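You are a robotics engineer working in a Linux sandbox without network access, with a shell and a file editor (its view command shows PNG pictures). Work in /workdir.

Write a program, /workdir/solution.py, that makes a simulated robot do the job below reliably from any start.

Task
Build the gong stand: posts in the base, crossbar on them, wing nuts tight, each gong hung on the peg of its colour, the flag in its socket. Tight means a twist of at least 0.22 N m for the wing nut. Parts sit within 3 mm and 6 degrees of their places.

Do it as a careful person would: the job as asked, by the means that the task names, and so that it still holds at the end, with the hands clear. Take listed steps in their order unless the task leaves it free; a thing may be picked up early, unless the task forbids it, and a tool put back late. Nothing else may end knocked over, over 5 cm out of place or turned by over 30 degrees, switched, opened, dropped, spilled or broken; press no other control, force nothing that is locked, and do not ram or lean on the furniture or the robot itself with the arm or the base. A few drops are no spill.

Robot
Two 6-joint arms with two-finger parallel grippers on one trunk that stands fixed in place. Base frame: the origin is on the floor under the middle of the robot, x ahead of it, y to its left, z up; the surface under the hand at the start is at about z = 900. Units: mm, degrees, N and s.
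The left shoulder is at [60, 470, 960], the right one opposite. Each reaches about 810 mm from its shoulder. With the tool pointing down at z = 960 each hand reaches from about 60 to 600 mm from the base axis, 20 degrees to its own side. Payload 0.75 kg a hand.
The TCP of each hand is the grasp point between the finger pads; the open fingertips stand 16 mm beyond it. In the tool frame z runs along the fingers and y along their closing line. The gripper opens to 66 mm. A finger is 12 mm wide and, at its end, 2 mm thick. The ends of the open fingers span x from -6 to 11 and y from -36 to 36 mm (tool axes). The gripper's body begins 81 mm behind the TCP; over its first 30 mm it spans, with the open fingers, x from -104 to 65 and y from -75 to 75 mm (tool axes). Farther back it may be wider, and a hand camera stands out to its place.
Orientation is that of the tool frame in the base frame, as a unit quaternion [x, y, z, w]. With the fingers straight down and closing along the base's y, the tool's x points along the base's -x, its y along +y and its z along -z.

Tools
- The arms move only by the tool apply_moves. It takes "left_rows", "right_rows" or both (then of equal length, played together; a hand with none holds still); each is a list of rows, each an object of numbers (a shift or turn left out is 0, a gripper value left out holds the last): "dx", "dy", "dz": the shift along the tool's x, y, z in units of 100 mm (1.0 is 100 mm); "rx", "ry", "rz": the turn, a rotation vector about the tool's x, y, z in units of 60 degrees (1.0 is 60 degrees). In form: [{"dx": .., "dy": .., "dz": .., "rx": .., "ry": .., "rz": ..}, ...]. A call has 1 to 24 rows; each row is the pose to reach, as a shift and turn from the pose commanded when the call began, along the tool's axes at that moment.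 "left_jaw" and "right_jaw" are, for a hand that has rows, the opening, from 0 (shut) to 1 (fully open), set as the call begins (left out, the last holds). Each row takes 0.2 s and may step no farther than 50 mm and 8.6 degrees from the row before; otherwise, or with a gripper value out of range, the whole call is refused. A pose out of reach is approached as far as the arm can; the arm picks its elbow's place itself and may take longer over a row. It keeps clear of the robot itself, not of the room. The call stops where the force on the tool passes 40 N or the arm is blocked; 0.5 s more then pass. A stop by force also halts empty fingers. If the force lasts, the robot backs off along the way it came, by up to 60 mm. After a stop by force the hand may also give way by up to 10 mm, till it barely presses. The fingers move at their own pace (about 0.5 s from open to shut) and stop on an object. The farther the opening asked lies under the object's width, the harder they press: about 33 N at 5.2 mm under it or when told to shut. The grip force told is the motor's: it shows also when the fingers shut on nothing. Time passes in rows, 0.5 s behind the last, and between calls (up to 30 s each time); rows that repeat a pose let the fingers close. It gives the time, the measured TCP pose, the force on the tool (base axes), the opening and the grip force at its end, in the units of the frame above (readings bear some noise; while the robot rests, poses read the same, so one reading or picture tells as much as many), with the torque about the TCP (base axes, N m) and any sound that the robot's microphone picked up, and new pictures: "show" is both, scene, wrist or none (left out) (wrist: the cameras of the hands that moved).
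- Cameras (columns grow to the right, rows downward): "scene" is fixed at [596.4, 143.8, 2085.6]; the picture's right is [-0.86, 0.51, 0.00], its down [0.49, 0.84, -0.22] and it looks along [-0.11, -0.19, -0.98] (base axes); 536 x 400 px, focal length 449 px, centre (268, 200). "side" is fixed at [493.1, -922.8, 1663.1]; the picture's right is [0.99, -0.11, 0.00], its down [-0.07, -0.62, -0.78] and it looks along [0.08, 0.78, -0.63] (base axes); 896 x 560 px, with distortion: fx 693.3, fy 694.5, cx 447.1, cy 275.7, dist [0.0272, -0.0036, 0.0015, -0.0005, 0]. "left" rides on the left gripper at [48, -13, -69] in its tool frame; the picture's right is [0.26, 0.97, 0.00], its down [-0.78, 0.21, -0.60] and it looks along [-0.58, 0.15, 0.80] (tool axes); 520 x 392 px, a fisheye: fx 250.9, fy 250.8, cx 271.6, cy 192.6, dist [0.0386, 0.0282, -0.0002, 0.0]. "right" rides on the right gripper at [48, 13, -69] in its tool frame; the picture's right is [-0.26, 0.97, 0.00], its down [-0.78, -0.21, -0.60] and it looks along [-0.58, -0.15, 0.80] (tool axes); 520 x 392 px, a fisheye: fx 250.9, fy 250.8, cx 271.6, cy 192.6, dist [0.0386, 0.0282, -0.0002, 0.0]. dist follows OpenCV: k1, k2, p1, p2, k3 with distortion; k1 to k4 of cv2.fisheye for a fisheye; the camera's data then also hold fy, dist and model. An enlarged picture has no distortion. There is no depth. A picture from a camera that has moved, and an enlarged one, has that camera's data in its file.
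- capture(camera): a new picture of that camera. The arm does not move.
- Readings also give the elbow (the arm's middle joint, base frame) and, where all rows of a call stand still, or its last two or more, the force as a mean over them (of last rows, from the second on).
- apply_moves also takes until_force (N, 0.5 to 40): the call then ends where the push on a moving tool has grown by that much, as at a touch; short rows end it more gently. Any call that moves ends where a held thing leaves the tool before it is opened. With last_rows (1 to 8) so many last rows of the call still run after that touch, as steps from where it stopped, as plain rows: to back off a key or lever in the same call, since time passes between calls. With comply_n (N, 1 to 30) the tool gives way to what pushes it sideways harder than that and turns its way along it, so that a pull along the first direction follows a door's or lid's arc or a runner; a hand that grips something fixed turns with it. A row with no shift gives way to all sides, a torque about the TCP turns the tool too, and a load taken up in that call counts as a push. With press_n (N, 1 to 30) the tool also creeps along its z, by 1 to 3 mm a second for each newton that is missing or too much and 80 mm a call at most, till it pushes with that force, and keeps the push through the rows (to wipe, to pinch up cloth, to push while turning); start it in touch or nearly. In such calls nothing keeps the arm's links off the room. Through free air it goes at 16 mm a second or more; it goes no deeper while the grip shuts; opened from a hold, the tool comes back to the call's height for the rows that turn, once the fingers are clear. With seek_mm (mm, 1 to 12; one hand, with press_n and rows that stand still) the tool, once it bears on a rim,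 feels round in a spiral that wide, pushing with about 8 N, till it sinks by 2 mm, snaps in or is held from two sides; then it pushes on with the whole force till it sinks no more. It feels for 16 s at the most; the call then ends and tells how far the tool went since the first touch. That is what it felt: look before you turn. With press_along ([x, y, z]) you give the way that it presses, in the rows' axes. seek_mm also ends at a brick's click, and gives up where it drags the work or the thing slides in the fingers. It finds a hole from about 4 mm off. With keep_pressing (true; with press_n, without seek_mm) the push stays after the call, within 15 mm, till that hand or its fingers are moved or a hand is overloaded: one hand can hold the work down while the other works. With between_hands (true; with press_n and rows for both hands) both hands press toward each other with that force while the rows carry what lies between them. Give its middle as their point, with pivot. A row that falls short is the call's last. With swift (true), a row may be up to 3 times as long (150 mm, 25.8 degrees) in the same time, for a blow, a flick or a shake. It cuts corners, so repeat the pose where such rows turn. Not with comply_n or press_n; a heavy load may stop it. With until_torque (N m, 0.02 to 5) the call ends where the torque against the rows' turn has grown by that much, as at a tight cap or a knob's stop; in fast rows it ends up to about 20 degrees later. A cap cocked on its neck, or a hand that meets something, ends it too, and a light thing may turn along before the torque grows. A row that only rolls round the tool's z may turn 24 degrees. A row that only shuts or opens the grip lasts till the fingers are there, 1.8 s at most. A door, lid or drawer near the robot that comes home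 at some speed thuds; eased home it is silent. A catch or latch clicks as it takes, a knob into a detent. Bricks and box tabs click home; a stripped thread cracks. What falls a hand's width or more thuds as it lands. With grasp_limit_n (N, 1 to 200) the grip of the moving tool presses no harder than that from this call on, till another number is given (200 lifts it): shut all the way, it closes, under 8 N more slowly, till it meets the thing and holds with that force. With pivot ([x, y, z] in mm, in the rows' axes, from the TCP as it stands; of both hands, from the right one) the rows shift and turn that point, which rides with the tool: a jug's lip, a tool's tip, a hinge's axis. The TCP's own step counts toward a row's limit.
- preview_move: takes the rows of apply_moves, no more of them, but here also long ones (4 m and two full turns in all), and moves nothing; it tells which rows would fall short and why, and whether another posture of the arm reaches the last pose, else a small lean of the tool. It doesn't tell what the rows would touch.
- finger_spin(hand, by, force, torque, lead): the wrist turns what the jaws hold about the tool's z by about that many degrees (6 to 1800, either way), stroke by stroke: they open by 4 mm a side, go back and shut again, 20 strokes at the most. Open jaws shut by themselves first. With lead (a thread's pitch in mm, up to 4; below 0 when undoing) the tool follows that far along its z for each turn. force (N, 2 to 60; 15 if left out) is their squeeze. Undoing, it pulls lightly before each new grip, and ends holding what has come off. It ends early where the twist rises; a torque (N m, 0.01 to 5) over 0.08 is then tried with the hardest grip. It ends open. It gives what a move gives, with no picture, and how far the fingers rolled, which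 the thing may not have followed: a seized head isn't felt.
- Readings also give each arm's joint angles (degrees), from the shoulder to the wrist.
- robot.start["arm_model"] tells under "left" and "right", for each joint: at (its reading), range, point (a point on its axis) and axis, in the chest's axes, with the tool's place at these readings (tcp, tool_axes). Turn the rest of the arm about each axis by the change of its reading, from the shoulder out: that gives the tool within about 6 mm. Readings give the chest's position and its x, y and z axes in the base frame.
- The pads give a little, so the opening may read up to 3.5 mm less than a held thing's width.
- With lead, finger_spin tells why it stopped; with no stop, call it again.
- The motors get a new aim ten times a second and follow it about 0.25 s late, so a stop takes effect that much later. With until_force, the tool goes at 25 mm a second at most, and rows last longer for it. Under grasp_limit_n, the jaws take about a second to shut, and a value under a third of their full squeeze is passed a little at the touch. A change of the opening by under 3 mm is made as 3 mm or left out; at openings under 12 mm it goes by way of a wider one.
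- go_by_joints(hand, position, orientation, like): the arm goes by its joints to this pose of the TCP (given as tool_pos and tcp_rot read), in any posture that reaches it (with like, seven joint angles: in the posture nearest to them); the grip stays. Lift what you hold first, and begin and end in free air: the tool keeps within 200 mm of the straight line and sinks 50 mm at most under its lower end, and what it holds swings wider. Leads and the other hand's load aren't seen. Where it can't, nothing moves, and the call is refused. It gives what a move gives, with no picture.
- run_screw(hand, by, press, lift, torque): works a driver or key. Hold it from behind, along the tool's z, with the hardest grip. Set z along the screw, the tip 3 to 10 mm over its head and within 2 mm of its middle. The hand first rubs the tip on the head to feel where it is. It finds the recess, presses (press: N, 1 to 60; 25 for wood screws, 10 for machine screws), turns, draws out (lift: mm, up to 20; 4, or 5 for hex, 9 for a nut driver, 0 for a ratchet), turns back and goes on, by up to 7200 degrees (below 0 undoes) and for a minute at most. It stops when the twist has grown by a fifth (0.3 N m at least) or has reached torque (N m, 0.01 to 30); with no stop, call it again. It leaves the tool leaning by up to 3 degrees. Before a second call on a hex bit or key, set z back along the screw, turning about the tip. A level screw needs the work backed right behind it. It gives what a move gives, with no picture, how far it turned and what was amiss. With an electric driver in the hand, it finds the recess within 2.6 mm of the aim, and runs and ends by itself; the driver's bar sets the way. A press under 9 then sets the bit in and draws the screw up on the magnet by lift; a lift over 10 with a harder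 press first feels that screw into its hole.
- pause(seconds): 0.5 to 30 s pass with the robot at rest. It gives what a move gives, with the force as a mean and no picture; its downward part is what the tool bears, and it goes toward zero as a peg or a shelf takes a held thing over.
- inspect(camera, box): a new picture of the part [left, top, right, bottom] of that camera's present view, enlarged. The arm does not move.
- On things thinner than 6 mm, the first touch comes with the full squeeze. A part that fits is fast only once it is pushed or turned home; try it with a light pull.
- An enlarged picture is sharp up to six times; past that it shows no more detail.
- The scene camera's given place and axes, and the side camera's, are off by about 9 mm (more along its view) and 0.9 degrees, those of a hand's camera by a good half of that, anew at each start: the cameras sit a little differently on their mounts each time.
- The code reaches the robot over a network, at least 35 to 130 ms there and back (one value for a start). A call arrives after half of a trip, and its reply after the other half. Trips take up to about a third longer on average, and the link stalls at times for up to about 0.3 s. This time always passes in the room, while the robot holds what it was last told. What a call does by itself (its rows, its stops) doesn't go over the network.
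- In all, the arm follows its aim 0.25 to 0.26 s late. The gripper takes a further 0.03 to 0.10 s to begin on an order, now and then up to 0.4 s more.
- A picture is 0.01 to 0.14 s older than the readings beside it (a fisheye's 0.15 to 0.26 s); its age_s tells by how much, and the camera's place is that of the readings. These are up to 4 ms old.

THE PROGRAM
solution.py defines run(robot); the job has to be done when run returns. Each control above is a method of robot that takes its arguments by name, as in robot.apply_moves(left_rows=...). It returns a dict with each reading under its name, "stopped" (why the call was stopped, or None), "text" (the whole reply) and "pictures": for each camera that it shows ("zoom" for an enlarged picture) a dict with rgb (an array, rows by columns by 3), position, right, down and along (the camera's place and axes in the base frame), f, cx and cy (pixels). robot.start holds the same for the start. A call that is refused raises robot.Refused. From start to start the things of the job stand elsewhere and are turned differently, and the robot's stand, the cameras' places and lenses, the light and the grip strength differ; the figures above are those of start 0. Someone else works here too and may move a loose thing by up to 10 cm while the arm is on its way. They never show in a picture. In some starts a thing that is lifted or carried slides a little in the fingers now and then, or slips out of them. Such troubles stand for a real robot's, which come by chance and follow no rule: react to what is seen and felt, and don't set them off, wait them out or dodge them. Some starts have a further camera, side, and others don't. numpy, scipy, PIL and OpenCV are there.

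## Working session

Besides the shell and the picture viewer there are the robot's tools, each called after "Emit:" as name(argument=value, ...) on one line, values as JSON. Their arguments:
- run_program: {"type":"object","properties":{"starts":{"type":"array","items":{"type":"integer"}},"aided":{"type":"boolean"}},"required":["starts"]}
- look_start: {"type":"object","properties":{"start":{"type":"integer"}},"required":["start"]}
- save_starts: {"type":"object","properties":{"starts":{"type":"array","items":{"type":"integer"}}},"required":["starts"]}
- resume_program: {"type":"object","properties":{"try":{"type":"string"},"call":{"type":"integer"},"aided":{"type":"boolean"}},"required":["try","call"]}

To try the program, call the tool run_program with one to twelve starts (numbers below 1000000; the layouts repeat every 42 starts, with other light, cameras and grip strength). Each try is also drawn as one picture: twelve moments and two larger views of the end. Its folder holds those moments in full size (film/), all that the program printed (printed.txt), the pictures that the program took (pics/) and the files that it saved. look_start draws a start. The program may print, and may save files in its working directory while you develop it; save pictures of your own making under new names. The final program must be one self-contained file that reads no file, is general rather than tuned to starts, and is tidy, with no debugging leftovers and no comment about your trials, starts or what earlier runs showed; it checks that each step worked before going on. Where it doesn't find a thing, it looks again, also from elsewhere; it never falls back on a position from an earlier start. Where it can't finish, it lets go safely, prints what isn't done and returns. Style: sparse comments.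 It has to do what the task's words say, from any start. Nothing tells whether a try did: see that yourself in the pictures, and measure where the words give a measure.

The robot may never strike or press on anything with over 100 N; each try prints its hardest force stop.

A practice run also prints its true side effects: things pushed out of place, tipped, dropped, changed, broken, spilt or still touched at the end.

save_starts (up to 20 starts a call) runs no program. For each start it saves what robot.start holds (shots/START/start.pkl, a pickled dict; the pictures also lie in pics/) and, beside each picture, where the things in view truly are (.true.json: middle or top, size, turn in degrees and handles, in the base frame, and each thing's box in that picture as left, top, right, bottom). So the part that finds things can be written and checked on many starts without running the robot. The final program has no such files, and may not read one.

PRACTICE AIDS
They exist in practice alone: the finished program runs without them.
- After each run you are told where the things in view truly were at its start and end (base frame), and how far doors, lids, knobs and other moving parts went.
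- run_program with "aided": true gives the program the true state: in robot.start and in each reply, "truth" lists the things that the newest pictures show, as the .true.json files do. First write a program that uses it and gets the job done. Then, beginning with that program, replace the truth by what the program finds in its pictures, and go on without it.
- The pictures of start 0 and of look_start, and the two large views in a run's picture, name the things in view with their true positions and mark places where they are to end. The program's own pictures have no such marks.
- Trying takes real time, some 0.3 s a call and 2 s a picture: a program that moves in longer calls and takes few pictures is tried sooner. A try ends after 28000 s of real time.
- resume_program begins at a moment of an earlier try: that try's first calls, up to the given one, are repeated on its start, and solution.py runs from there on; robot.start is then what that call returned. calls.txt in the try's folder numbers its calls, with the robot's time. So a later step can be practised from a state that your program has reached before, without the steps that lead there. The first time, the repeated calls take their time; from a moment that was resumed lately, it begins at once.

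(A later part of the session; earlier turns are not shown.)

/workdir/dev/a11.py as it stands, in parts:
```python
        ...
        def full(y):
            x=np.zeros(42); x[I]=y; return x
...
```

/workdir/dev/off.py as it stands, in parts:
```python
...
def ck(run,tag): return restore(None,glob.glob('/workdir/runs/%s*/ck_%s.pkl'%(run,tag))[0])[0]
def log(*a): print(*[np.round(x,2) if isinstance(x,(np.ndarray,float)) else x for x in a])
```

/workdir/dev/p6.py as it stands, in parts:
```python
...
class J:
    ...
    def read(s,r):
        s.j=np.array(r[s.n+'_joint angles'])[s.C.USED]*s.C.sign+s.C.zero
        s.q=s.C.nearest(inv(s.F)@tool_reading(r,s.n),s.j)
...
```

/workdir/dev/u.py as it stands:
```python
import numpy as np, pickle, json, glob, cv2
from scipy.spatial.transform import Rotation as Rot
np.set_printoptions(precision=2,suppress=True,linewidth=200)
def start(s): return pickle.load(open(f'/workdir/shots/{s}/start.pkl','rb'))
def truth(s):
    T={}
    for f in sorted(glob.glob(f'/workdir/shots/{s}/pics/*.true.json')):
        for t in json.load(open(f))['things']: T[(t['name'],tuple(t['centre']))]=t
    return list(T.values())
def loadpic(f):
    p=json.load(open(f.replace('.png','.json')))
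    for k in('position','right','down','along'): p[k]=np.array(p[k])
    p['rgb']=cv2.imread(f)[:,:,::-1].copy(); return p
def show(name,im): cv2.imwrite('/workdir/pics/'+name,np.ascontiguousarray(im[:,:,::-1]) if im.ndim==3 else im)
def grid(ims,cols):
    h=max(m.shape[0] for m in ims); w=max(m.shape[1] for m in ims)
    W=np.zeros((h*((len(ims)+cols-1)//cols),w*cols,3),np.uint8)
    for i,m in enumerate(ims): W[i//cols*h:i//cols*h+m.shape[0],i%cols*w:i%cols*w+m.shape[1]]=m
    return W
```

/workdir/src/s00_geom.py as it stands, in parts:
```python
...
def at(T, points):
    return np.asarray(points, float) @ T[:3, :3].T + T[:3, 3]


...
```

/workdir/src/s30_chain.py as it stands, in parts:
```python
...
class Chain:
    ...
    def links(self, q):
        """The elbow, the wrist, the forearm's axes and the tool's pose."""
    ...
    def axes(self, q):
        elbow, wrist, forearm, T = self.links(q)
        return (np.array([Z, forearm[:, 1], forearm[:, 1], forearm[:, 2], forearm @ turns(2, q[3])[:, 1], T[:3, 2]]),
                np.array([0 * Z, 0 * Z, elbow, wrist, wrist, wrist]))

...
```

```bash
cd /workdir/src; cat s70_join.py s75_nuts.py s80_job.py
```

```text
# ---------------------------------------------------------------- putting a held thing into its seat

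class Seat:
    """The place of a held thing. It goes in against the way out, and at the entry each tip meets its target's rim."""

    def __init__(self, hold, goal, out, entry, tips):
        self.arm, self.thing, self.world = hold.arm, hold.arm.held, hold.arm.world
        self.goal, self.way, self.entry = goal, goal()[:3, :3].T @ out, entry
        self.targets, self.tips = list(tips), np.array(list(tips.values()), float)
        self.eyes, self.posture = [], hold.q

    @property
    def out(self):
        return self.goal()[:3, :3] @ self.way

    @property
    def mouths(self):
        return at(self.goal(), self.tips) + self.entry * self.out

    def tool(self, height, aside=0.0):
        return shifted(self.goal(), height * self.out + aside) @ inv(self.thing.W) @ self.arm.W

    def misses(self):
        return at(self.thing.W, self.tips) - at(self.goal(), self.tips)

    def height(self):
        return (self.misses() @ self.out).max()

    def watch(self):
        """Brings the other hand's camera to a side from which it adds the most."""
        arm, helper = self.arm, self.world.other(self.arm)
        mouth = min(self.mouths, key=lambda p: norm(p - helper.stand[:3, 3]))
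        own = unit(arm.camera.W[:3, 3] - mouth)
        later = [self.tool(self.entry), self.tool(0), backed(self.tool(0), 50)]
        keep_off = [b for W in later for b in arm.boxes(arm.nearest(W, arm.q), arm.width + PLAY)]
        keep_off += placed_boxes(self.thing.kind.boxes, self.goal())

        def cost_of(ways, _):
            return 8 * (ways @ own) ** 2 + 12 * (ways @ self.out - .3) ** 2

        self.eyes = [arm.name] + ["scene"] * (len(self.tips) > 1)
        try:
            go(helper, vantage(helper, mouth + box_points(*3 * [(-12, 0, 12)]), (150, 340), cost_of, keep_off))
            self.eyes.append(helper.name)
        except Trouble:
            park(helper)
            self.eyes = [arm.name, "scene"]

    def look(self, size=24):
        for target, mouth, tip in zip(self.targets, self.mouths, self.tips):
            points = np.r_[mouth + box_points(*3 * [(-size, size)]), [at(self.thing.W, tip)]]
            seen = [self.world.look(eye, [target, self.thing], points, 3) for eye in self.eyes]
            for thing, verdicts in zip((target, self.thing), zip(*seen)):
                if False in verdicts and True not in verdicts and not self.world.sight(thing, self.eyes):
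                    raise Slipped(self.arm) if thing is self.arm.held else Lost(thing)

    def hover(self, height, within=.5, aside=0.0):
        W = self.tool(height, aside)
        self.arm.line(W, 8)
        self.arm.settle(W, within, at(inv(self.arm.W) @ self.thing.W, self.tips.mean(0)), self.out)

    def feel_round(self, height, radius):
        side = frame(self.out, (1, 1, 1))[:, 0]
        ring = [self.tool(height, radius * rot(self.out, a) @ side) for a in range(0, 361, 45)]
        self.arm.play(self.arm.path_through(ring + 2 * [self.tool(height)]), touching=True)

    def touched(self):
        self.world.jostle()
        self.thing.loosen((.3, .05, .3, .5, 1, .5), self.arm.W @ pose((4.5, 0, 10)))
        self.look()

    def enter(self, depth=9):
        """Lines up at the rim by sight and goes in; where it bears on the rim, it feels round."""
        arm = self.arm
        go(arm, arm.nearest(self.tool(self.entry + 17), self.posture))
        check_held(arm)
        self.watch()
        self.look()
        self.hover(self.entry + 6, 1.5)
        self.look()
        for attempt in range(6):
            self.hover(self.entry + 2.5)
            arm.line(self.tool(self.entry - depth), 5, touching=True)
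            if attempt:
                self.feel_round(self.entry - depth, 1 + attempt * .7)
            self.touched()
            if self.height() < self.entry - 3.5:
                return
        self.hover(self.entry + 17, 3)
        raise Trouble("the %s doesn't go in" % self.thing.name)

    def push_home(self):
        for attempt in range(3):
            for height in (0, -3, -7, -12):
                if self.height() > .6 or not height:
                    self.arm.line(self.tool(height), 6, touching=True)
            if attempt:
                self.feel_round(-8, 2 * attempt)
            self.touched()
            if self.height() < 2:
                self.arm.line(self.tool(self.height()), touching=True)
                return
        self.arm.line(self.tool(self.entry + 17), 6, touching=True)
        raise Trouble("the %s sticks" % self.thing.name)

    def release(self, parent, sigmas, sinks=0.0):
        """Lets go, and checks that the thing stays in its place."""
        thing = self.thing
        let_go(self.arm)
        thing.attach(parent)
        self.world.jostle()
        thing.loosen(sigmas, thing.W @ pose(self.tips.mean(0)))
        self.look(45)
        thing.mounted = np.linalg.norm(self.misses() + sinks * Z, axis=1).max() < 4
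        if not thing.mounted:
            raise Trouble("the %s didn't stay in its place" % thing.name)


def fetch(world, thing, target, places, out, entry, tip=(0, 0, 0), suits=lambda hold: 0):
    """Takes a thing to one of its places on the target; gives the seat."""
    goals = [target.W @ place for place in places]
    hold = bring(world, thing, goals, (entry + 17) * out, 35 * Z, suits)
    place = next(place for place, goal in zip(places, goals) if goal is hold.W)
    return Seat(hold, lambda: target.W @ place, out, entry, {target: tip})


def turned(point, step):
    return [pose(point, rot(Z, a)) for a in range(0, 360, step)]


def set_post(world, post, x):
    seat = fetch(world, post, world.base, turned((x, 0, 8), 90), Z, 26)
    seat.enter()
    seat.push_home()
    seat.release(world.base, (.5, .5, 1, 1, 1, 1))


def lay_bar(world):
    def goal():
        a, b = (at(post.W, SHOULDER * Z) for post in world.posts)
        across = np.cross(Z, b - a)
        return pose((a + b) / 2, frame(np.cross(b - a, across), across))

    hold = bring(world, world.bar, [goal()], 43 * Z, 30 * Z)
    seat = Seat(hold, goal, Z, 26, {post: (x, 0, 0) for post, x in zip(world.posts, (-SPAN, SPAN))})
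    seat.enter()
    seat.push_home()
    seat.release(world.base, (.5, .5, 1, 1, 1, 1))


def start_nut(world, nut, post):
    seat = fetch(world, nut, post, turned(132 * Z, 15), Z, 6)
    seat.enter(8)
    seat.release(post, (.3, .3, 1, 1, 1, 3))


def hang_gong(world, colour):
    bar, gong, hole = world.bar, world.gongs[colour], GONG_WIDTH[colour] + 16
    seat = fetch(world, gong, bar, turned((world.pegs[colour], -25, 7 - hole), 180), -bar.W[:3, 1], 12, hole * Z)
    seat.enter(12)
    seat.hover(0, .7, -3.2 * Z)
    seat.release(bar, (.5, 1, .5, 3, 3, 5), 3.2)


def set_flag(world):
    bar = world.bar
    seat = fetch(world, world.flag, bar, turned(14 * Z, 30), Z, 13.5,
                 suits=lambda hold: 60 * (angle(hold.W[:3, 0], bar.W[:3, 0]) > 10))
    seat.enter()
    seat.push_home()
    seat.release(bar, (.5, .5, 1, 2, 2, 3))
# ---------------------------------------------------------------- tightening the wing nuts

SEATED = SHOULDER + 14
STROKE = 200
TIGHT = .45


def fork_pose(arm, centre, yaw, tilt):
    """The fingertips on both sides of a point, with the tool leaning toward the shoulder."""
    outward = unit((centre - arm.stand[:3, 3]) * (1, 1, 0))
    R = rot(np.cross(outward, Z), tilt) @ frame(-Z, rot(Z, yaw) @ X)
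    return pose(centre - R @ (4, 0, 16), R)


def least_tilt(arm, centre):
    tilts = np.arange(0, 46, 3)
    poses = np.array([fork_pose(arm, centre, 0, tilt) for tilt in tilts])
    spare = arm.chain.solve(inv(arm.foot.W) @ poses)[1]
    return float(np.interp(11, spare, tilts))


def draw_near(arm, post):
    """Slides one end of the stand toward the arm, till the hand can stand nearly upright over its nut."""
    world, base = arm.world, arm.world.base
    far = next(other for other in world.posts if other is not post).W[:3, 3]
    stud = at(post.W, (SEATED + 12) * Z)
    boxes = world.fixed_boxes([thing for thing in world.things if thing.rides_on(base)])[1:]
    need = min(base.kind.cloud.gaps(base.W, boxes)[0] - 1, 5)
    options = []
    for turn, slide in itertools.product(range(-20, 21, 2), range(-30, 31, 10)):
        d = np.r_[slide * base.W[:3, 0], 0, 0, turn]
        way = [twist(share * d, far) for share in np.linspace(.2, 1, 5)]
        cost = 10 * max(least_tilt(arm, at(way[-1], stud)) - 11, 0) + 2 * abs(turn) + abs(slide)
        if base.kind.cloud.gaps([move @ base.W for move in way], boxes).min() > need:
            options.append((cost, way))
    way = min(options, key=lambda option: option[0])[1]
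    shift = at(way[-1], stud) - stud
    if norm(shift) < 8:
        return
    grips = [grip for grip in post.kind.grips if at(grip.T, (4.5, 0, 9))[2] < 70]
    found = holds(arm, post.W, shift, grips, world.fixed_boxes([post]), PLAY)
    if not found:
        raise Trouble("no grip to draw the stand near")
    reach_for(min(found, key=lambda h: h.cost + at(h.grip.T, (4.5, 0, 9))[2] / 3), post)
    start = arm.W
    arm.play(arm.path_through([between(start, way[-1] @ start, t) for t in eased(12)]), touching=True)
    arm.set_jaw(arm.width + PLAY)
    moved = untwist(arm.W @ inv(start), stud)
    base.T = twist(moved * (1, 1, 0, 0, 0, 1), stud) @ base.T
    base.loosen((3, 3, 0, 0, 0, 3), pose(stud))
    arm.line(backed(arm.W, 45))
    world.jostle()
    if not world.sight(base, ("scene", arm.name)):
        raise Lost(base)
    world.look("scene", [world.bar])
    world.look(arm.name, [base, post])


def tighten(world, nut, post):
    """Runs a nut down by its wings, the fingers standing beside its boss like a fork, till the twist is reached."""
    arm = min(world.arms, key=lambda arm: norm(post.centre - arm.stand[:3, 3]))
    for _ in range(2):
        if least_tilt(arm, at(post.W, (SEATED + 12) * Z)) > 14:
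            draw_near(arm, post)

    def fork(back, up=0.0):
        centre = at(nut.W, 7.5 * Z) + up * Z
        return fork_pose(arm, centre, yaw - back, least_tilt(arm, centre + 5 * Z))

    def first_posture(up):
        centre, wings = at(nut.W, 7.5 * Z) + up * Z, yaw_of(nut.W[:3, 0])
        options = [(q, a) for a in (wings + 70, wings + 250)
                   for q in arm.solve(fork_pose(arm, centre, a, least_tilt(arm, centre + 5 * Z)))[0]
                   if abs(q[3]) < 90 and q[5] > arm.chain.low[5] + 6]
        return min(options, key=lambda option: option[0][5])

    def see():
        world.look(arm.name, [post, world.bar], at(nut.W, box_points((-25, 25), (-25, 25), (-40, 25))), 3)
        if not world.sight(nut, (arm.name,)):
            raise Lost(nut)

    arm.set_jaw(50)
    q, yaw = first_posture(35)
    go(arm, q)
    see()
    for _ in range(24):
        q, yaw = first_posture(6)
        arm.play(joint_path(arm.q, q, 4 + int(np.abs(q - arm.q).max() / 22)), swift=True)
        see()
        arm.line(fork(0))
        arm.settle(fork(0), 1.2, tries=3)
        arm.set_jaw(21)
        back, free = 0, at(inv(post.W), nut.W[:3, 3])[2] > SEATED + 1.8
        stroke = min(STROKE, arm.chain.high[5] - 5 - arm.q[5])
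        while back < stroke:
            torque = abs(arm.wrench[3:] @ arm.W[:3, 2]) if back else 0
            if torque > TIGHT:
                break
            step = min(5 if torque > .15 else stroke if free else 22, stroke - back)
            arm.play(arm.path_through([fork(a) for a in np.linspace(back, back + step, int(step / 15) + 3)[1:]]),
                     touching=True, swift=True)
            back += step
        torque = abs(arm.wrench[3:] @ arm.W[:3, 2])
        lead = (yaw_of(nut.W[:3, 0]) + 45 - yaw) % 180 - 180
        turn = max(back + lead, 0)
        arm.line(fork(back - 10), touching=True)
        arm.set_jaw(50)
        nut.T = nut.T @ pose((0, 0, -turn / 360), rot(Z, -turn))
        nut.loosen((.3, .3, .2, .7, .7, 12))
        world.jostle()
        arm.line(fork(back - 10, 6))
        if torque > TIGHT:
            arm.line(fork(back - 10, 35))
            see()
            if at(inv(post.W), nut.W[:3, 3])[2] > SEATED + 2:
                raise Trouble("a wing nut binds before it is down")
            world.tight.append(nut)
            return
    raise Trouble("a wing nut doesn't come tight")
# ---------------------------------------------------------------- the job

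def clear_view(world):
    for arm in world.arms:
        if not arm.held:
            park(arm)


def locate(world, thing, survey=None):
    """Finds a thing on the bench, from above or else with a hand's camera."""
    last = thing.centre if norm(thing.W[:3, 3]) else None
    if (survey or Survey(world)).find(thing):
        return
    spots = [np.array([x, y, world.table]) for x in (340, 500) for y in (-380, -130, 130, 380)]
    for spot in spots if last is None else [np.r_[last[:2], world.table]] + sorted(spots, key=lambda p: norm(p - last)):
        arm = min((arm for arm in world.arms if not arm.held), key=lambda arm: norm(spot - arm.stand[:3, 3]))
        try:
            go(arm, vantage(arm, spot[None], (280, 400), lambda ways, _: -10 * ways[:, 2]))
        except Trouble:
            continue
        if Survey(world, arm.name).find(thing):
            return
    raise Trouble("the %s is nowhere to be seen" % thing.name)


def fill_holders(world, survey):
    """Believes the posts, the flag and the gongs into their holders, as the pictures show them."""
    holder, things = world.post_holder, (*world.posts, world.flag)
    layouts = [[pose(R=rot(Z, a)) @ pose((x, 0, 5)) for x in (-50, 0, 50)] for a in (0, 180)]
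    view = world.picture("scene", at(holder.W, box_points((-90, 90), (-20, 20), (0, 140))))
    fits = [Fit(view, [(thing.kind.shape, holder.W @ T) for thing, T in zip(things, layout)],
                np.diag([2, 2, 2, .5, .5, .5]), holder.centre, world.screens("scene")) for layout in layouts]
    for thing, T in zip(things, layouts[int(fits[1].quality > fits[0].quality)]):
        thing.put(holder.W @ T, (.5, .5, .3, 1.5, 1.5, 3), holder)
        thing.found = True
    holder = world.gong_holder
    plates = [at(holder.W @ T, box_points((-9, 9), (-2, 2), (15, 55))) for T in GONG_SLOTS]
    for colour, T in zip(survey.match_colours(plates), GONG_SLOTS):
        world.gongs[colour].put(holder.W @ T, (.5, .3, .2, 1, .3, .7), holder)
        world.gongs[colour].found = True


def get_ready(world):
    world.clutter = [box((200, 1200), (-900, 900), (world.table, world.table + 160))]
    for arm in world.arms:
        arm.go_by_joints(arm.q - (0, 3, 0, 0, 0, 0))
    clear_view(world)
    survey = Survey(world)
    world.rim = survey.outline()
    for thing in (world.base, world.gong_holder, world.post_holder):
        locate(world, thing, survey)
    fill_holders(world, survey)
    locate(world, world.bar, survey)
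    collars = [at(world.bar.W, box_points((x - 4, x + 4), (-18, -11), (10, 13))) for x in PEGS]
    world.pegs = dict(zip(survey.match_colours(collars), PEGS))
    world.clutter = survey.clutter()
    for arm, holder in zip(world.arms, sorted((world.gong_holder, world.post_holder), key=lambda h: -h.centre[1])):
        front = world.base.centre - 40 * X
        middle = (front + holder.centre) / 2
        calibrate(arm, [middle, front, holder.centre, middle, front, middle])
        park(arm)
    for nut in world.nuts:
        locate(world, nut, survey)
    world.rim, world.clutter = survey.outline(), survey.clutter()


def refind(world, thing):
    """Looks for a thing that isn't where it was thought to be; what it stood in may have been moved with it."""
    clear_view(world)
    carrier = thing
    while isinstance(carrier.parent, Thing):
        carrier = carrier.parent
    if carrier is not thing:
        if not world.sight(carrier, ("scene",)):
            locate(world, carrier)
        if second_look(world, thing):
            return
    thing.mounted = False
    locate(world, thing)


def second_look(world, thing):
    arm = min((arm for arm in world.arms if not arm.held), key=lambda arm: norm(thing.centre - arm.stand[:3, 3]))
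    go(arm, vantage(arm, at(thing.W, thing.kind.points[::7]), (170, 300), lambda ways, _: 5 * (ways[:, 2] - .5) ** 2))
    return world.sight(thing, (arm.name, "scene"))


def shed(arm):
    """Empties a hand whose hold can't be trusted, low over a free spot if something is still in it."""
    world, thing = arm.world, arm.held
    if arm.width > 2:
        arm.grip = arm.grip._replace(width=arm.width)
        boxes, inside = world.fixed_boxes(), inv(arm.W) @ thing.W
        for spot in free_spots(world, thing, boxes)[:60]:
            W = pose(spot[:3, 3], frame(unit(spot[:3, 3] - arm.stand[:3, 3]) - 2 * Z, arm.W[:3, 1]))
            W[2, 3] += world.table + 6 - min(at(W @ inside, thing.kind.points)[:, 2].min(), W[2, 3] - 25)
            found = holds(arm, W @ inside, 30 * Z, [arm.grip._replace(T=inv(inside))], boxes, PLAY)
            if found:
                go(arm, arm.nearest(shifted(W, 30 * Z), found[0].q))
                arm.line(W, 6)
                break
    thing.found = False
    let_go(arm, 30)


def persist(world, step, tries=6):
    """Does a step, finding again what was moved or has fallen; gives the reason if it can't."""
    reason = None
    for _ in range(tries):
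        try:
            if isinstance(reason, Slipped) and reason.arm.held:
                thing = reason.arm.held
                shed(reason.arm)
                reason = Lost(thing)
            if isinstance(reason, Lost):
                refind(world, reason.thing)
            step()
            return None
        except Trouble as trouble:
            world.report(trouble)
            reason = trouble
    return reason


def steps_of(world):
    (left, right), do = world.posts, functools.partial
    nuts = sorted(world.nuts, key=lambda nut: -nut.centre[1])
    colours = sorted(COLOURS, key=lambda colour: world.gongs[colour].centre[0])
    return ([("a post in the base", do(set_post, world, post, x)) for post, x in ((left, -SPAN), (right, SPAN))]
            + [("the crossbar on the posts", do(lay_bar, world))]
            + [("a wing nut on its stud", do(start_nut, world, nut, post)) for nut, post in zip(nuts, world.posts)]
            + [("a wing nut tight", do(tighten, world, nut, post)) for nut, post in zip(nuts, world.posts)]
            + [("the %s gong on its peg" % colour, do(hang_gong, world, colour)) for colour in colours]
            + [("the flag in its socket", do(set_flag, world))])
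```

```bash
cd /workdir/dev; cat h.py m1.py off.py ed.py build.py mont.py
```

```text
# ---- dev harness
import pickle, io, time, sys, glob, traceback
np.set_printoptions(precision=2,suppress=True,linewidth=200)
T0=time.time(); LOGF=[]
def log(*a):
    LOGF.append('[%d %.0f/%.0f] '%(NCALL[0],SIMT[0],time.time()-T0)+' '.join(str(np.round(x,2)) if isinstance(x,(np.ndarray,float)) else str(x) for x in a))
    open('log.txt','a').write(LOGF[-1]+'\n')
NCALL=[0]; SIMT=[0]; TRUTH={}
class Counting:
    def __init__(s,r): s.r=r; s.start=r.start; s.Refused=r.Refused
    def __getattr__(s,n):
        def f(**k):
            r=getattr(s.r,n)(**k); NCALL[0]+=1
            if r.get('stopped'): log('STOP',n,r['stopped'])
            if 'sound' in r or 'ound' in r.get('text',''): log('SOUND',r.get('sound'),[l for l in r['text'].split('\n') if 'ound' in l])
            if 't' in r: SIMT[0]=r['t']
            if r.get('truth'): TRUTH['last']=r['truth']
            return r
        return f
NPIC=[0]
def _note(self,view,camera,thing,placed,others,fit):
    NPIC[0]+=1; name=getattr(thing,'name','fingers').replace(' ','_')
    im=view.rgb[:,:,::-1].copy()
    for d,col in((np.zeros(6),(0,0,255)),(fit.d,(0,255,0))):
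        for p in fit.outline(view,d).uv[::1 if col[1] else 2]: cv2.circle(im,tuple(int(x*16) for x in p),10,col,-1,cv2.LINE_AA,4)
    cv2.putText(im,'%.2f'%fit.quality,(4,30),0,.5,(0,255,255),1)
    cv2.imwrite('f%04d_%s_%s.jpg'%(NCALL[0],camera,name),im,[1,75])
    log('  fit',camera,name,'q %.2f sup %d'%(fit.quality,fit.support),fit.d.round(1),'sd',np.sqrt(np.diag(fit.root@fit.root.T)).round(1))
World.note=_note
class _P(pickle.Pickler):
    def persistent_id(s,o):
        if isinstance(o,Counting): return ('robot',)
        if isinstance(o,Kind): return ('kind',s.kinds[id(o)])
        if isinstance(o,type) and globals().get(o.__name__) is o and o.__module__==World.__module__: return ('cls',o.__name__)
    def reducer_override(s,o):
        if type(o).__module__==World.__module__ and not isinstance(o,(type,tuple)) and hasattr(o,'__dict__') and not callable(o):
            return object.__new__,(type(o),),o.__dict__
        if isinstance(o,(Grip,Hold)): return type(o),tuple(o)
        return NotImplemented
def checkpoint(w,tag,extra=None):
    f=open('ck_%s.pkl'%tag,'wb'); p=_P(f); p.kinds={id(t.kind):i for i,t in enumerate(w.things)}
    for v in w.whole.values(): v.maps={}
    p.dump((w,NCALL[0],extra)); f.close(); log('CHECKPOINT',tag,'call',NCALL[0])
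def restore(robot,path):
    class Rb: start=pickle.load(open('/workdir/shots/0/start.pkl','rb'))
    kinds=[t.kind for t in World(Rb).things]
    class U(pickle.Unpickler):
        def persistent_load(s,i): return robot if i[0]=='robot' else kinds[i[1]] if i[0]=='kind' else globals()[i[1]]
    w,NCALL[0],extra=U(open(path,'rb')).load(); return w,extra
GONG_SLOT=dict(white=(0,-38),yellow=(58,38),orange=(-58,38),red=(-58,-38),green=(0,38),blue=(58,-38))
def from_truth(w,T):
    g=lambda n:[t for t in T if t['name']==n]
    def put(th,t,z=900,sg=(2,2,.1,.05,.05,1.5)):
        R=rot(Z,t['yaw']); c=np.array(t['centre'])-R@th.kind.centre; c[2]=z
        th.put(pose(c,R),sg); th.found=True
    put(w.base,g('gong stand base')[0]); put(w.bar,g('crossbar')[0])
    ps=g('square post'); fl=g('wind flag')[0]; ps.sort(key=lambda t:-norm(np.subtract(t['centre'],fl['centre'])))
    put(w.post_holder,ps[1])
    t=g('white gong')[0]; put(w.gong_holder,dict(yaw=t['yaw'],centre=t['centre']+rot(Z,t['yaw'])@(0,38,0)))
    for p,x in zip(w.posts,(-50,0)): p.put(w.post_holder.W@pose((x,0,5)),(.5,.5,.2,.7,.7,1.5),w.post_holder); p.found=True
    w.flag.put(w.post_holder.W@pose((50,0,4.7)),(.4,.4,.3,2,2,4),w.post_holder); w.flag.found=True
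    for c,th in w.gongs.items(): th.put(w.gong_holder.W@pose((*GONG_SLOT[c],5)),(.5,.3,.2,1,.3,.7),w.gong_holder); th.found=True
    for n,t in zip(w.nuts,g('wing nut')):
        W=pose((*t['centre'][:2],908.5),rot(Z,t['yaw'])@rot(X,90))@pose((0,0,-11.5)); n.put(W,(2,.1,2,1,3,6)); n.found=True
    w.front=w.bar.centre[0]-30
def guarded(f):
    def run(robot):
        try: f(Counting(robot))
        except Exception: log(traceback.format_exc()); print(traceback.format_exc()[-900:])
        print('calls',NCALL[0],'real %.0f'%(time.time()-T0))
    return run
def snap(w,tag,points,cam='side',margin=30):
    p=w.robot.start['pictures'].get(cam) if 'pictures' in w.robot.start else None
    v=w.whole[cam]; uv=v.pixels(np.reshape(points,(-1,3))); c=uv.mean(0); h=np.ptp(uv,axis=0).max()/2+margin*v.scale(np.reshape(points,(-1,3))[0])
    b=np.clip([c[0]-h*1.6,c[1]-h,c[0]+h*1.6,c[1]+h],0,[v.width,v.height]*2)
    r=w.robot.inspect(camera=cam,box=b.tolist()); cv2.imwrite('s%04d_%s.jpg'%(NCALL[0],tag),r['pictures']['zoom']['rgb'][:,:,::-1])
def tr(name):
    return [(t['centre'],t['yaw']) for t in TRUTH.get('last',[]) if name in t['name']]
_send=Arm.send
def _send2(self,aims,jaw=None,**how):
    r=_send(self,aims,jaw,**how)
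    open('moves.txt','a').write(' '.join(map(str,[NCALL[0],self.side,*self.aim.round(3),*self.q.round(3),*self.wrench,*self.way.round(2),*self.bias.round(3),self.width]))+'\n')
    return r
Arm.send=_send2

def _report(self,t):
    tb=traceback.extract_tb(t.__traceback__); log('TROUBLE',type(t).__name__,t,'<'.join(f.name for f in tb[:0:-1]))
World.report=_report
def _wrap(name,owner=None):
    f=getattr(owner,name) if owner else globals()[name]
    def g(*a,**k):
        t=time.time(); r=f(*a,**k)
        if name=='plan': log('plan %.1fs'%(time.time()-t),a[1].name,*[(h.arm.name,round(float(h.cost),1),h.grip.T[:3,2].round(1),h.grip.T[:3,3].round()) for h in r])
        elif owner is Seat: log('seat',name,a[1:] if name=='hover' else '',a[0].misses().ravel().round(1),a[0].arm.wrench[:3])
        elif name=='close_on': log('closed',a[0].name,a[1].name,a[0].width,a[2].width)
        else: log(name,'%.1fs'%(time.time()-t),*[getattr(x,'name','') for x in a])
        return r
    setattr(owner,name,g) if owner else globals().__setitem__(name,g)
for _n in ('plan','close_on','pass_to','put_down','shed','refind','draw_near','locate','calibrate'): _wrap(_n)
for _n in ('hover','touched','release','watch'): _wrap(_n,Seat)

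_tv=top_view
def top_view(w,c):
    v=_tv(w,c); cv2.imwrite('top%04d.jpg'%NCALL[0],v.rgb[:,:,::-1]); pickle.dump(dict(rgb=v.rgb,f=v.focal[0],position=v.T[:3,3],cx=v.centre[0]+.5,cy=v.centre[1]+.5,right=X,down=-Y,along=-Z),open('top%04d.pkl'%NCALL[0],'wb')); return v
def order_of(w,x):
    return x
@guarded
def run(robot):
    w=World(robot); get_ready(w)
    log(*[(th.name,th.centre[:2].round().tolist()) for th in w.things],w.pegs)
    for k,(name,step) in enumerate(steps_of(w)):
        checkpoint(w,str(k))
        why=persist(w,step)
        log('STEP',k,name,why or 'done')
        if why: print('not done',name,why); break
    checkpoint(w,'end')
    clear_view(w)
    print('troubles',sum('TROUBLE' in l for l in LOGF),'sim',SIMT[0])
from lib import *
import os; os.makedirs('/tmp/off',exist_ok=True); os.chdir('/tmp/off')
exec(open('/workdir/dev/h.py').read())
def ck(run,tag): return restore(None,glob.glob('/workdir/runs/%s*/ck_%s.pkl'%(run,tag))[0])[0]
def log(*a): print(*[np.round(x,2) if isinstance(x,(np.ndarray,float)) else x for x in a])
import glob
def sub(f,a,b,n=1):
    f=glob.glob('/workdir/src/s%s*'%f)[0] if f[0]!='/' else f
    s=open(f).read(); assert a in s,(f,a); open(f,'w').write(s.replace(a,b,n))
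import sys,glob
# usage: build.py [extra files...]  -> solution.py
src=[open(f).read().strip('\n') for f in sorted(glob.glob('/workdir/src/s*.py'))+sys.argv[1:]]
open('/workdir/solution.py','w').write('\n\n\n'.join(src)+'\n')
import sys
from PIL import Image, ImageDraw
# usage: mont.py out cols width files...
out, cols, w = sys.argv[1], int(sys.argv[2]), int(sys.argv[3])
ims=[Image.open(f).convert('RGB') for f in sys.argv[4:]]
ims=[m.resize((w,int(m.height*w/m.width)),Image.LANCZOS) for m in ims]
h=max(m.height for m in ims)
rows=(len(ims)+cols-1)//cols
W=Image.new('RGB',(w*cols,h*rows))
for i,m in enumerate(ims):
    d=ImageDraw.Draw(m); d.text((2,2),sys.argv[4+i].split('/')[-1],fill=(255,255,0))
    W.paste(m,((i%cols)*w,(i//cols)*h))
W.save(out)
```

View /workdir/start0/pics/000_side.png

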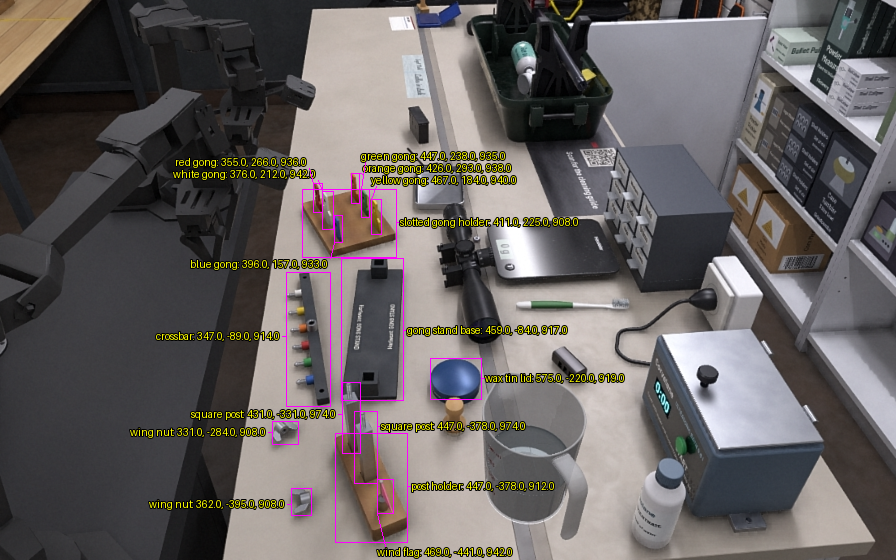

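```bash
cd /workdir; ls runs; wc -l runs/02[345]*/moves.txt; grep -v ' fit ' runs/025_start4/log.txt | cut -c1-260
```

```text
003_start0
004_start0
005_start0
006_start0
007_start0
008_start0
009_start1
010_start1
011_start0
012_start0
013_start0
014_start0
015_start0
016_start0
017_start0
018_start0
019_start0
020_start0
021_start0
022_start0
023_start12
023_start14
023_start17
023_start20
023_start25
023_start4
023_start7
023_start9
024_start0
025_start0
025_start1
025_start4
     2 runs/023_start12/moves.txt
     2 runs/023_start14/moves.txt
     2 runs/023_start17/moves.txt
     2 runs/023_start20/moves.txt
     2 runs/023_start25/moves.txt
     2 runs/023_start4/moves.txt
     2 runs/023_start7/moves.txt
     2 runs/023_start9/moves.txt
   124 runs/024_start0/moves.txt
   355 runs/025_start0/moves.txt
   114 runs/025_start1/moves.txt
   176 runs/025_start4/moves.txt
   785 total
[20 12/20] locate 3.1s  base 
[21 12/21] locate 1.5s  gong holder 
[22 12/23] locate 2.1s  post holder 
[24 12/30] locate 5.4s  crossbar 
[40 63/60] calibrate 29.9s left 
[63 129/103] calibrate 36.0s right 
[66 141/113] locate 3.7s  wing nut 
[67 141/117] locate 3.9s  wing nut 
[67 141/117] ('base', [557.0, 42.0]) ('crossbar', [456.0, 58.0]) ('flag', [570.0, -286.0]) ('gong holder', [491.0, 377.0]) ('post holder', [544.0, -227.0]) ('post', [524.0, -181.0]) ('post', [544.0, -227.0]) ('wing nut', [438.0, -128.0]) ('wing nut', [420.0, -
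[67 141/117] CHECKPOINT 0 call 67
[67 141/119] plan 1.3s post ('right', 6.3, array([ 0. ,  0.5, -0.9]), array([  0.,  -1., 112.])) ('left', 3.3, array([ 0. , -0.9, -0.5]), array([ 0., 10., 66.]))
[78 165/131] closed right post 15.3 16
[80 167/135] plan 1.0s post ('right', 0.0, array([ 0. ,  0.5, -0.9]), array([ -0.,   0., 112.])) ('left', 3.3, array([ 0. , -0.9, -0.5]), array([ 0., 10., 66.]))
[94 191/156] closed left post 15.1 16
[97 195/160] pass_to 25.4s left  post
[97 195/161] plan 1.1s post ('left', 0.0, array([-0. , -0.9, -0.5]), array([ 0.,  7., 66.])) ('left', 2.7, array([-0. , -0.9, -0.5]), array([ 0.,  7., 66.]))
[101 211/175] seat watch  [ 0.1 -3.3 44.1] [ 0.1  0.  -0.6]
[105 214/179] seat hover (32, 1.5) [-0.2 -1.4 32.9] [-0.2 -0.6 -0.2]
[116 224/189] seat hover (28.5,) [ 1.  -0.3 30. ] [ 1.3 -0.3 -0.8]
[119 226/192] seat touched  [ 0.9 -0.3 24.3] [-2.3  0.2  4.4]
[128 236/200] seat hover (28.5,) [ 0.6 -1.  28.8] [ 1.  -0.8 -0.8]
[132 241/206] seat touched  [ 3.2 -0.9 25.1] [-0.3 -2.2  1.9]
[140 250/213] seat hover (28.5,) [ 0.3 -0.3 28.4] [ 0.   0.4 -0.1]
[144 254/218] seat touched  [-0.3  0.1 16.5] [ 3.5 -2.8 -2. ]
[148 258/223] seat touched  [ 0.7 -0.8 -0.6] [-1.3 -0.5  1.2]
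[153 263/229] seat release  [ 0.  -0.2 -0.9] [ 2.  -2.7 -0.8]
[153 263/229] STEP 0 a post in the base done
[153 263/229] CHECKPOINT 1 call 153
[153 263/230] plan 0.8s post ('right', 5.3, array([ 0. ,  0.7, -0.7]), array([ 0., -3., 75.])) ('right', 3.0, array([ 0. ,  0.7, -0.7]), array([ 0., -3., 75.]))
[167 286/246] closed right post 15.3 16
[169 288/250] plan 0.7s post ('right', 0.0, array([ 0. ,  0.7, -0.7]), array([-0., -3., 75.])) ('right', 2.9, array([ 0. ,  0.7, -0.7]), array([-0., -3., 75.]))
[172 300/260] seat watch  [-1.3 -0.5 39.8] [-2.6 -2.6 -2.1]
[175 302/263] seat hover (32, 1.5) [ 1.2  0.8 31.7] [ 3.4  3.3 -0.7]
[186 313/274] seat hover (28.5,) [ 0.9  1.2 29.5] [ 2.8  2.5 -0.8]
[189 314/278] seat touched  [-0.3 -0.4 17. ] [ 2.5  1.5 -0.7]
[193 318/283] seat touched  [-0.1 -0.7  0.3] [-0.8  0.4  0.1]
[198 323/289] seat release  [-0.1 -0.6 -0.3] [ 2.7  2.9 -0.1]
[198 323/289] STEP 1 a post in the base done
[198 323/289] CHECKPOINT 2 call 198
[198 323/289] plan 0.1s crossbar ('left', 9.9, array([ 0.2,  0. , -1. ]), array([-40.,   0.,  19.])) ('right', 5.5, array([-0.3,  1. ,  0. ]), array([ 17., -11.,   7.]))
[210 342/302] closed left crossbar 17.7 18
[212 344/305] plan 0.0s crossbar ('left', 0.0, array([ 0.2, -0. , -1. ]), array([-40.,   0.,  19.])) ('right', 5.5, array([-0.3,  1. ,  0. ]), array([ 17., -11.,   7.]))
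[229 380/338] closed right crossbar 13.5 14
[232 384/342] pass_to 37.3s right  crossbar
[232 384/342] plan 0.0s crossbar ('right', 0.0, array([-0.3,  1. ,  0. ]), array([ 18., -10.,   7.])) ('right', 2.9, array([-0.3,  1. ,  0. ]), array([ 18., -10.,   7.]))
[238 402/361] seat watch  [-1.9  0.9 32.4 -1.9  0.9 34.6] [-1.6 -1.5 -4. ]
[249 411/373] seat hover (32, 1.5) [-0.5  0.  30.1  0.1  0.1 29.8] [ 0.4 -0.5 -4.4]
[263 422/387] seat hover (28.5,) [ 1.2 -1.1 27.8  0.2 -1.3 27.9] [ 1.2  2.4 -3.5]
[269 424/394] seat touched  [ 0.6 -0.6 19.5  0.2 -0.6 20.2] [ 0.1 -0.2 -2.6]
[277 430/406] seat touched  [-0.3  0.1  0.2 -0.   0.2  0.5] [ 0.  -1.3  1.8]
[286 437/418] seat release  [-0.7 -0.4  0.5 -0.7 -0.4  0.8] [1.5 2.9 0. ]
[286 437/418] STEP 2 the crossbar on the posts done
[286 437/418] CHECKPOINT 3 call 286
[286 437/419] plan 1.3s wing nut ('right', 11.0, array([ 0. , -0.7, -0.7]), array([ 0.,  4., 28.])) ('right', 7.5, array([ 0. , -0.7, -0.7]), array([ 0.,  4., 28.]))
[300 472/443] closed right wing nut 34.3 35
[302 474/447] plan 1.0s wing nut ('right', 0.0, array([ 0. , -0.7, -0.7]), array([-0.,  5., 28.])) ('right', 6.1, array([ 0. , -0.7, -0.7]), array([-0.,  5., 28.]))
[313 497/470] put_down 23.5s 
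[313 497/471] TROUBLE Trouble no grip brings the wing nut to its place plan<g<bring<fetch<start_nut
[313 497/471] TROUBLE Trouble no grip brings the wing nut to its place plan<g<bring<fetch<start_nut
[313 497/471] TROUBLE Trouble no grip brings the wing nut to its place plan<g<bring<fetch<start_nut
[313 497/472] TROUBLE Trouble no grip brings the wing nut to its place plan<g<bring<fetch<start_nut
[313 497/472] TROUBLE Trouble no grip brings the wing nut to its place plan<g<bring<fetch<start_nut
[313 497/472] TROUBLE Trouble no grip brings the wing nut to its place plan<g<bring<fetch<start_nut
[313 497/472] STEP 3 a wing nut on its stud no grip brings the wing nut to its place
[313 497/472] CHECKPOINT end call 313
```

```bash
cd /workdir/dev; cat lib.py; grep -n STOP ../runs/02[45]*/log.txt | cut -c1-250; cat > c1.py <<'E'
exec(open('off.py').read())
w=ck('025_start4','end'); ch=w.right.chain
rows=[]
for r in ('024_start0','025_start0','025_start1','025_start4'):
    m=np.loadtxt('/workdir/runs/%s/moves.txt'%r)
    stops=[int(l.split()[0][1:]) for l in open('/workdir/runs/%s/log.txt'%r) if 'STOP' in l]
    first=min(stops+[9999]); print(r,len(m),first)
    rows.append(np.c_[m,m[:,0]<first,np.full(len(m),len(rows))])
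m=np.vstack(rows); ok=m[:,-2]>0
aim,q,wr,way=m[:,2:8],m[:,8:14],m[:,14:20],m[:,20:26]
F=[];
for qq,ww in zip(q,wr):
    (axes,points),(el,wrist,_,T)=ch.axes(qq),ch.links(qq)
    g=[(np.cross(p-points,-Z)*axes).sum(1)/1000 for p in (el,wrist,T[:3,3],at(T,(50,0,-100)))]
    tau=(np.cross(T[:3,3]-points,ww[:3])*axes).sum(1)/1000+axes@ww[3:]
    F.append(np.r_[g,[tau]])
F=np.array(F)
use={0:[4],1:[0,1,2,4],2:[1,2,4],3:[2,3,4],4:[2,3,4],5:[3,4]}
for j in range(6):
    A=np.c_[F[:,use[j],j],np.ones(len(F))]; y=(aim-q)[:,j]; k=ok.copy()
    for _ in range(3):
        c=np.linalg.lstsq(A[k],y[k],None)[0]; res=y-A@c; k=ok&(np.abs(res)<3*res[k].std())
    print(j,c.round(3),'res',res[k].std().round(3),k.sum(),ok.sum(),'after stop',res[~ok].mean().round(2),res[~ok].std().round(2), [res[k&(m[:,-1]==i)].mean().round(3) for i in range(4)])
    A2=np.c_[F[:,use[j][:-1],j],way[:,j],way[:,j]*np.abs(F[:,1,j]),np.ones(len(F))]
    for _ in range(3):
        c=np.linalg.lstsq(A2[k],y[k],None)[0]; res=y-A2@c; k=ok&(np.abs(res)<3*res[k].std())
    print('    ',c.round(3),'res',res[k].std().round(3),k.sum())
E
python3 c1.py
```

```text
import glob as _g, os as _os
for _f in sorted(_g.glob('/workdir/src/s*.py')):
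    exec(compile(open(_f).read(),_f,'exec'))
from u import start, truth, loadpic, show, grid, pickle, json, glob
def draw(view,placed,others=(),k=2,col=(0,255,0),im=None,crop=None):
    im=cv2.resize(view.rgb,None,fx=k,fy=k,interpolation=cv2.INTER_CUBIC) if im is None else im
    o=Outline(view,placed,others,np.zeros(3))
    for p,n,s in zip(o.uv,o.normal,o.sign):
        c=(p+.5)*k-.5; t=n[::-1]*(1,-1)*1.5
        cv2.line(im,tuple(int(x*16) for x in c-t),tuple(int(x*16) for x in c+t),col,1,cv2.LINE_AA,4)
        if s and crop=='sign': cv2.line(im,tuple(int(x*16) for x in c),tuple(int(x*16) for x in c+n*s*4),(255,0,0),1,cv2.LINE_AA,4)
    return im
def rays(v,uv):
    d=(np.asarray(uv,float)-v.centre)/v.focal
    if v.dist is None: p=np.concatenate([d,np.ones_like(d[...,:1])],-1)
    else:
        b=np.linalg.norm(d,axis=-1,keepdims=True); t=b.copy()
        for _ in range(12): t=b/(1+sum(k*t**(2*i+2) for i,k in enumerate(v.dist)))
        p=np.concatenate([d/b*np.sin(t),np.cos(t)],-1)
    return unit(p)@v.T[:3,:3].T
def tool_of(d,h): return pose(d[h+'_tool_pos'],Rotation.from_quat(d[h+'_tcp_rot']).as_matrix())
../runs/025_start0/log.txt:253:[362 593/563] STOP apply_moves stopped in row 3 (left hand): the held thing left the tool; the commanded pose is now the measured one
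../runs/025_start0/log.txt:274:[434 698/681] STOP apply_moves stopped in row 3 (left hand): the held thing left the tool; the commanded pose is now the measured one
../runs/025_start0/log.txt:278:[447 715/703] STOP apply_moves stopped in row 2 (left hand): the held thing left the tool; the commanded pose is now the measured one
../runs/025_start0/log.txt:279:[448 717/705] STOP apply_moves stopped in row 1 (left hand): the held thing left the tool; the commanded pose is now the measured one
../runs/025_start0/log.txt:300:[505 785/784] STOP apply_moves stopped in row 3 (left hand): the held thing left the tool; the commanded pose is now the measured one
../runs/025_start1/log.txt:150:[174 307/298] STOP apply_moves stopped in row 3 (right hand): the held thing left the tool; the commanded pose is now the measured one
024_start0 124 9999
025_start0 355 362
025_start1 114 174
025_start4 176 9999
0 [-0.21 -0.  ] res 0.277 561 561 after stop 0.08 0.76 [np.float64(-0.011), np.float64(0.003), np.float64(-0.041), np.float64(0.022)]
     [0.28 0.   0.03] res 0.106 547
1 [ 1.18 -4.44  0.87 -0.46  0.35] res 0.56 560 561 after stop 1.03 0.8 [np.float64(-0.041), np.float64(0.039), np.float64(-0.025), np.float64(-0.002)]
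     [ 0.89 -2.48 -1.67 -0.1   1.9   0.66] res 0.21 558
2 [-0.87 -0.09 -0.44 -0.25] res 0.348 560 561 after stop 0.19 0.44 [np.float64(-0.017), np.float64(-0.029), np.float64(0.041), np.float64(0.026)]
     [-1.73 -1.05  0.52 -0.4   0.21] res 0.243 556
3 [-3.47  1.33 -0.43  0.02] res 0.264 555 561 after stop 0.01 0.53 [np.float64(0.017), np.float64(-0.05), np.float64(0.017), np.float64(0.035)]
     [-3.33  1.37  0.13  0.    0.01] res 0.246 554
4 [-2.83  2.11 -0.06  0.01] res 0.233 552 561 after stop 0.04 0.43 [np.float64(0.023), np.float64(-0.005), np.float64(-0.034), np.float64(-0.001)]
     [-2.65  1.89  0.11  0.    0.03] res 0.216 555
5 [-1.58 -3.86 -0.01] res 0.299 555 561 after stop -0.0 0.47 [np.float64(-0.049), np.float64(0.028), np.float64(0.042), np.float64(-0.013)]
     [-1.65  0.23  0.    0.03] res 0.248 553
```

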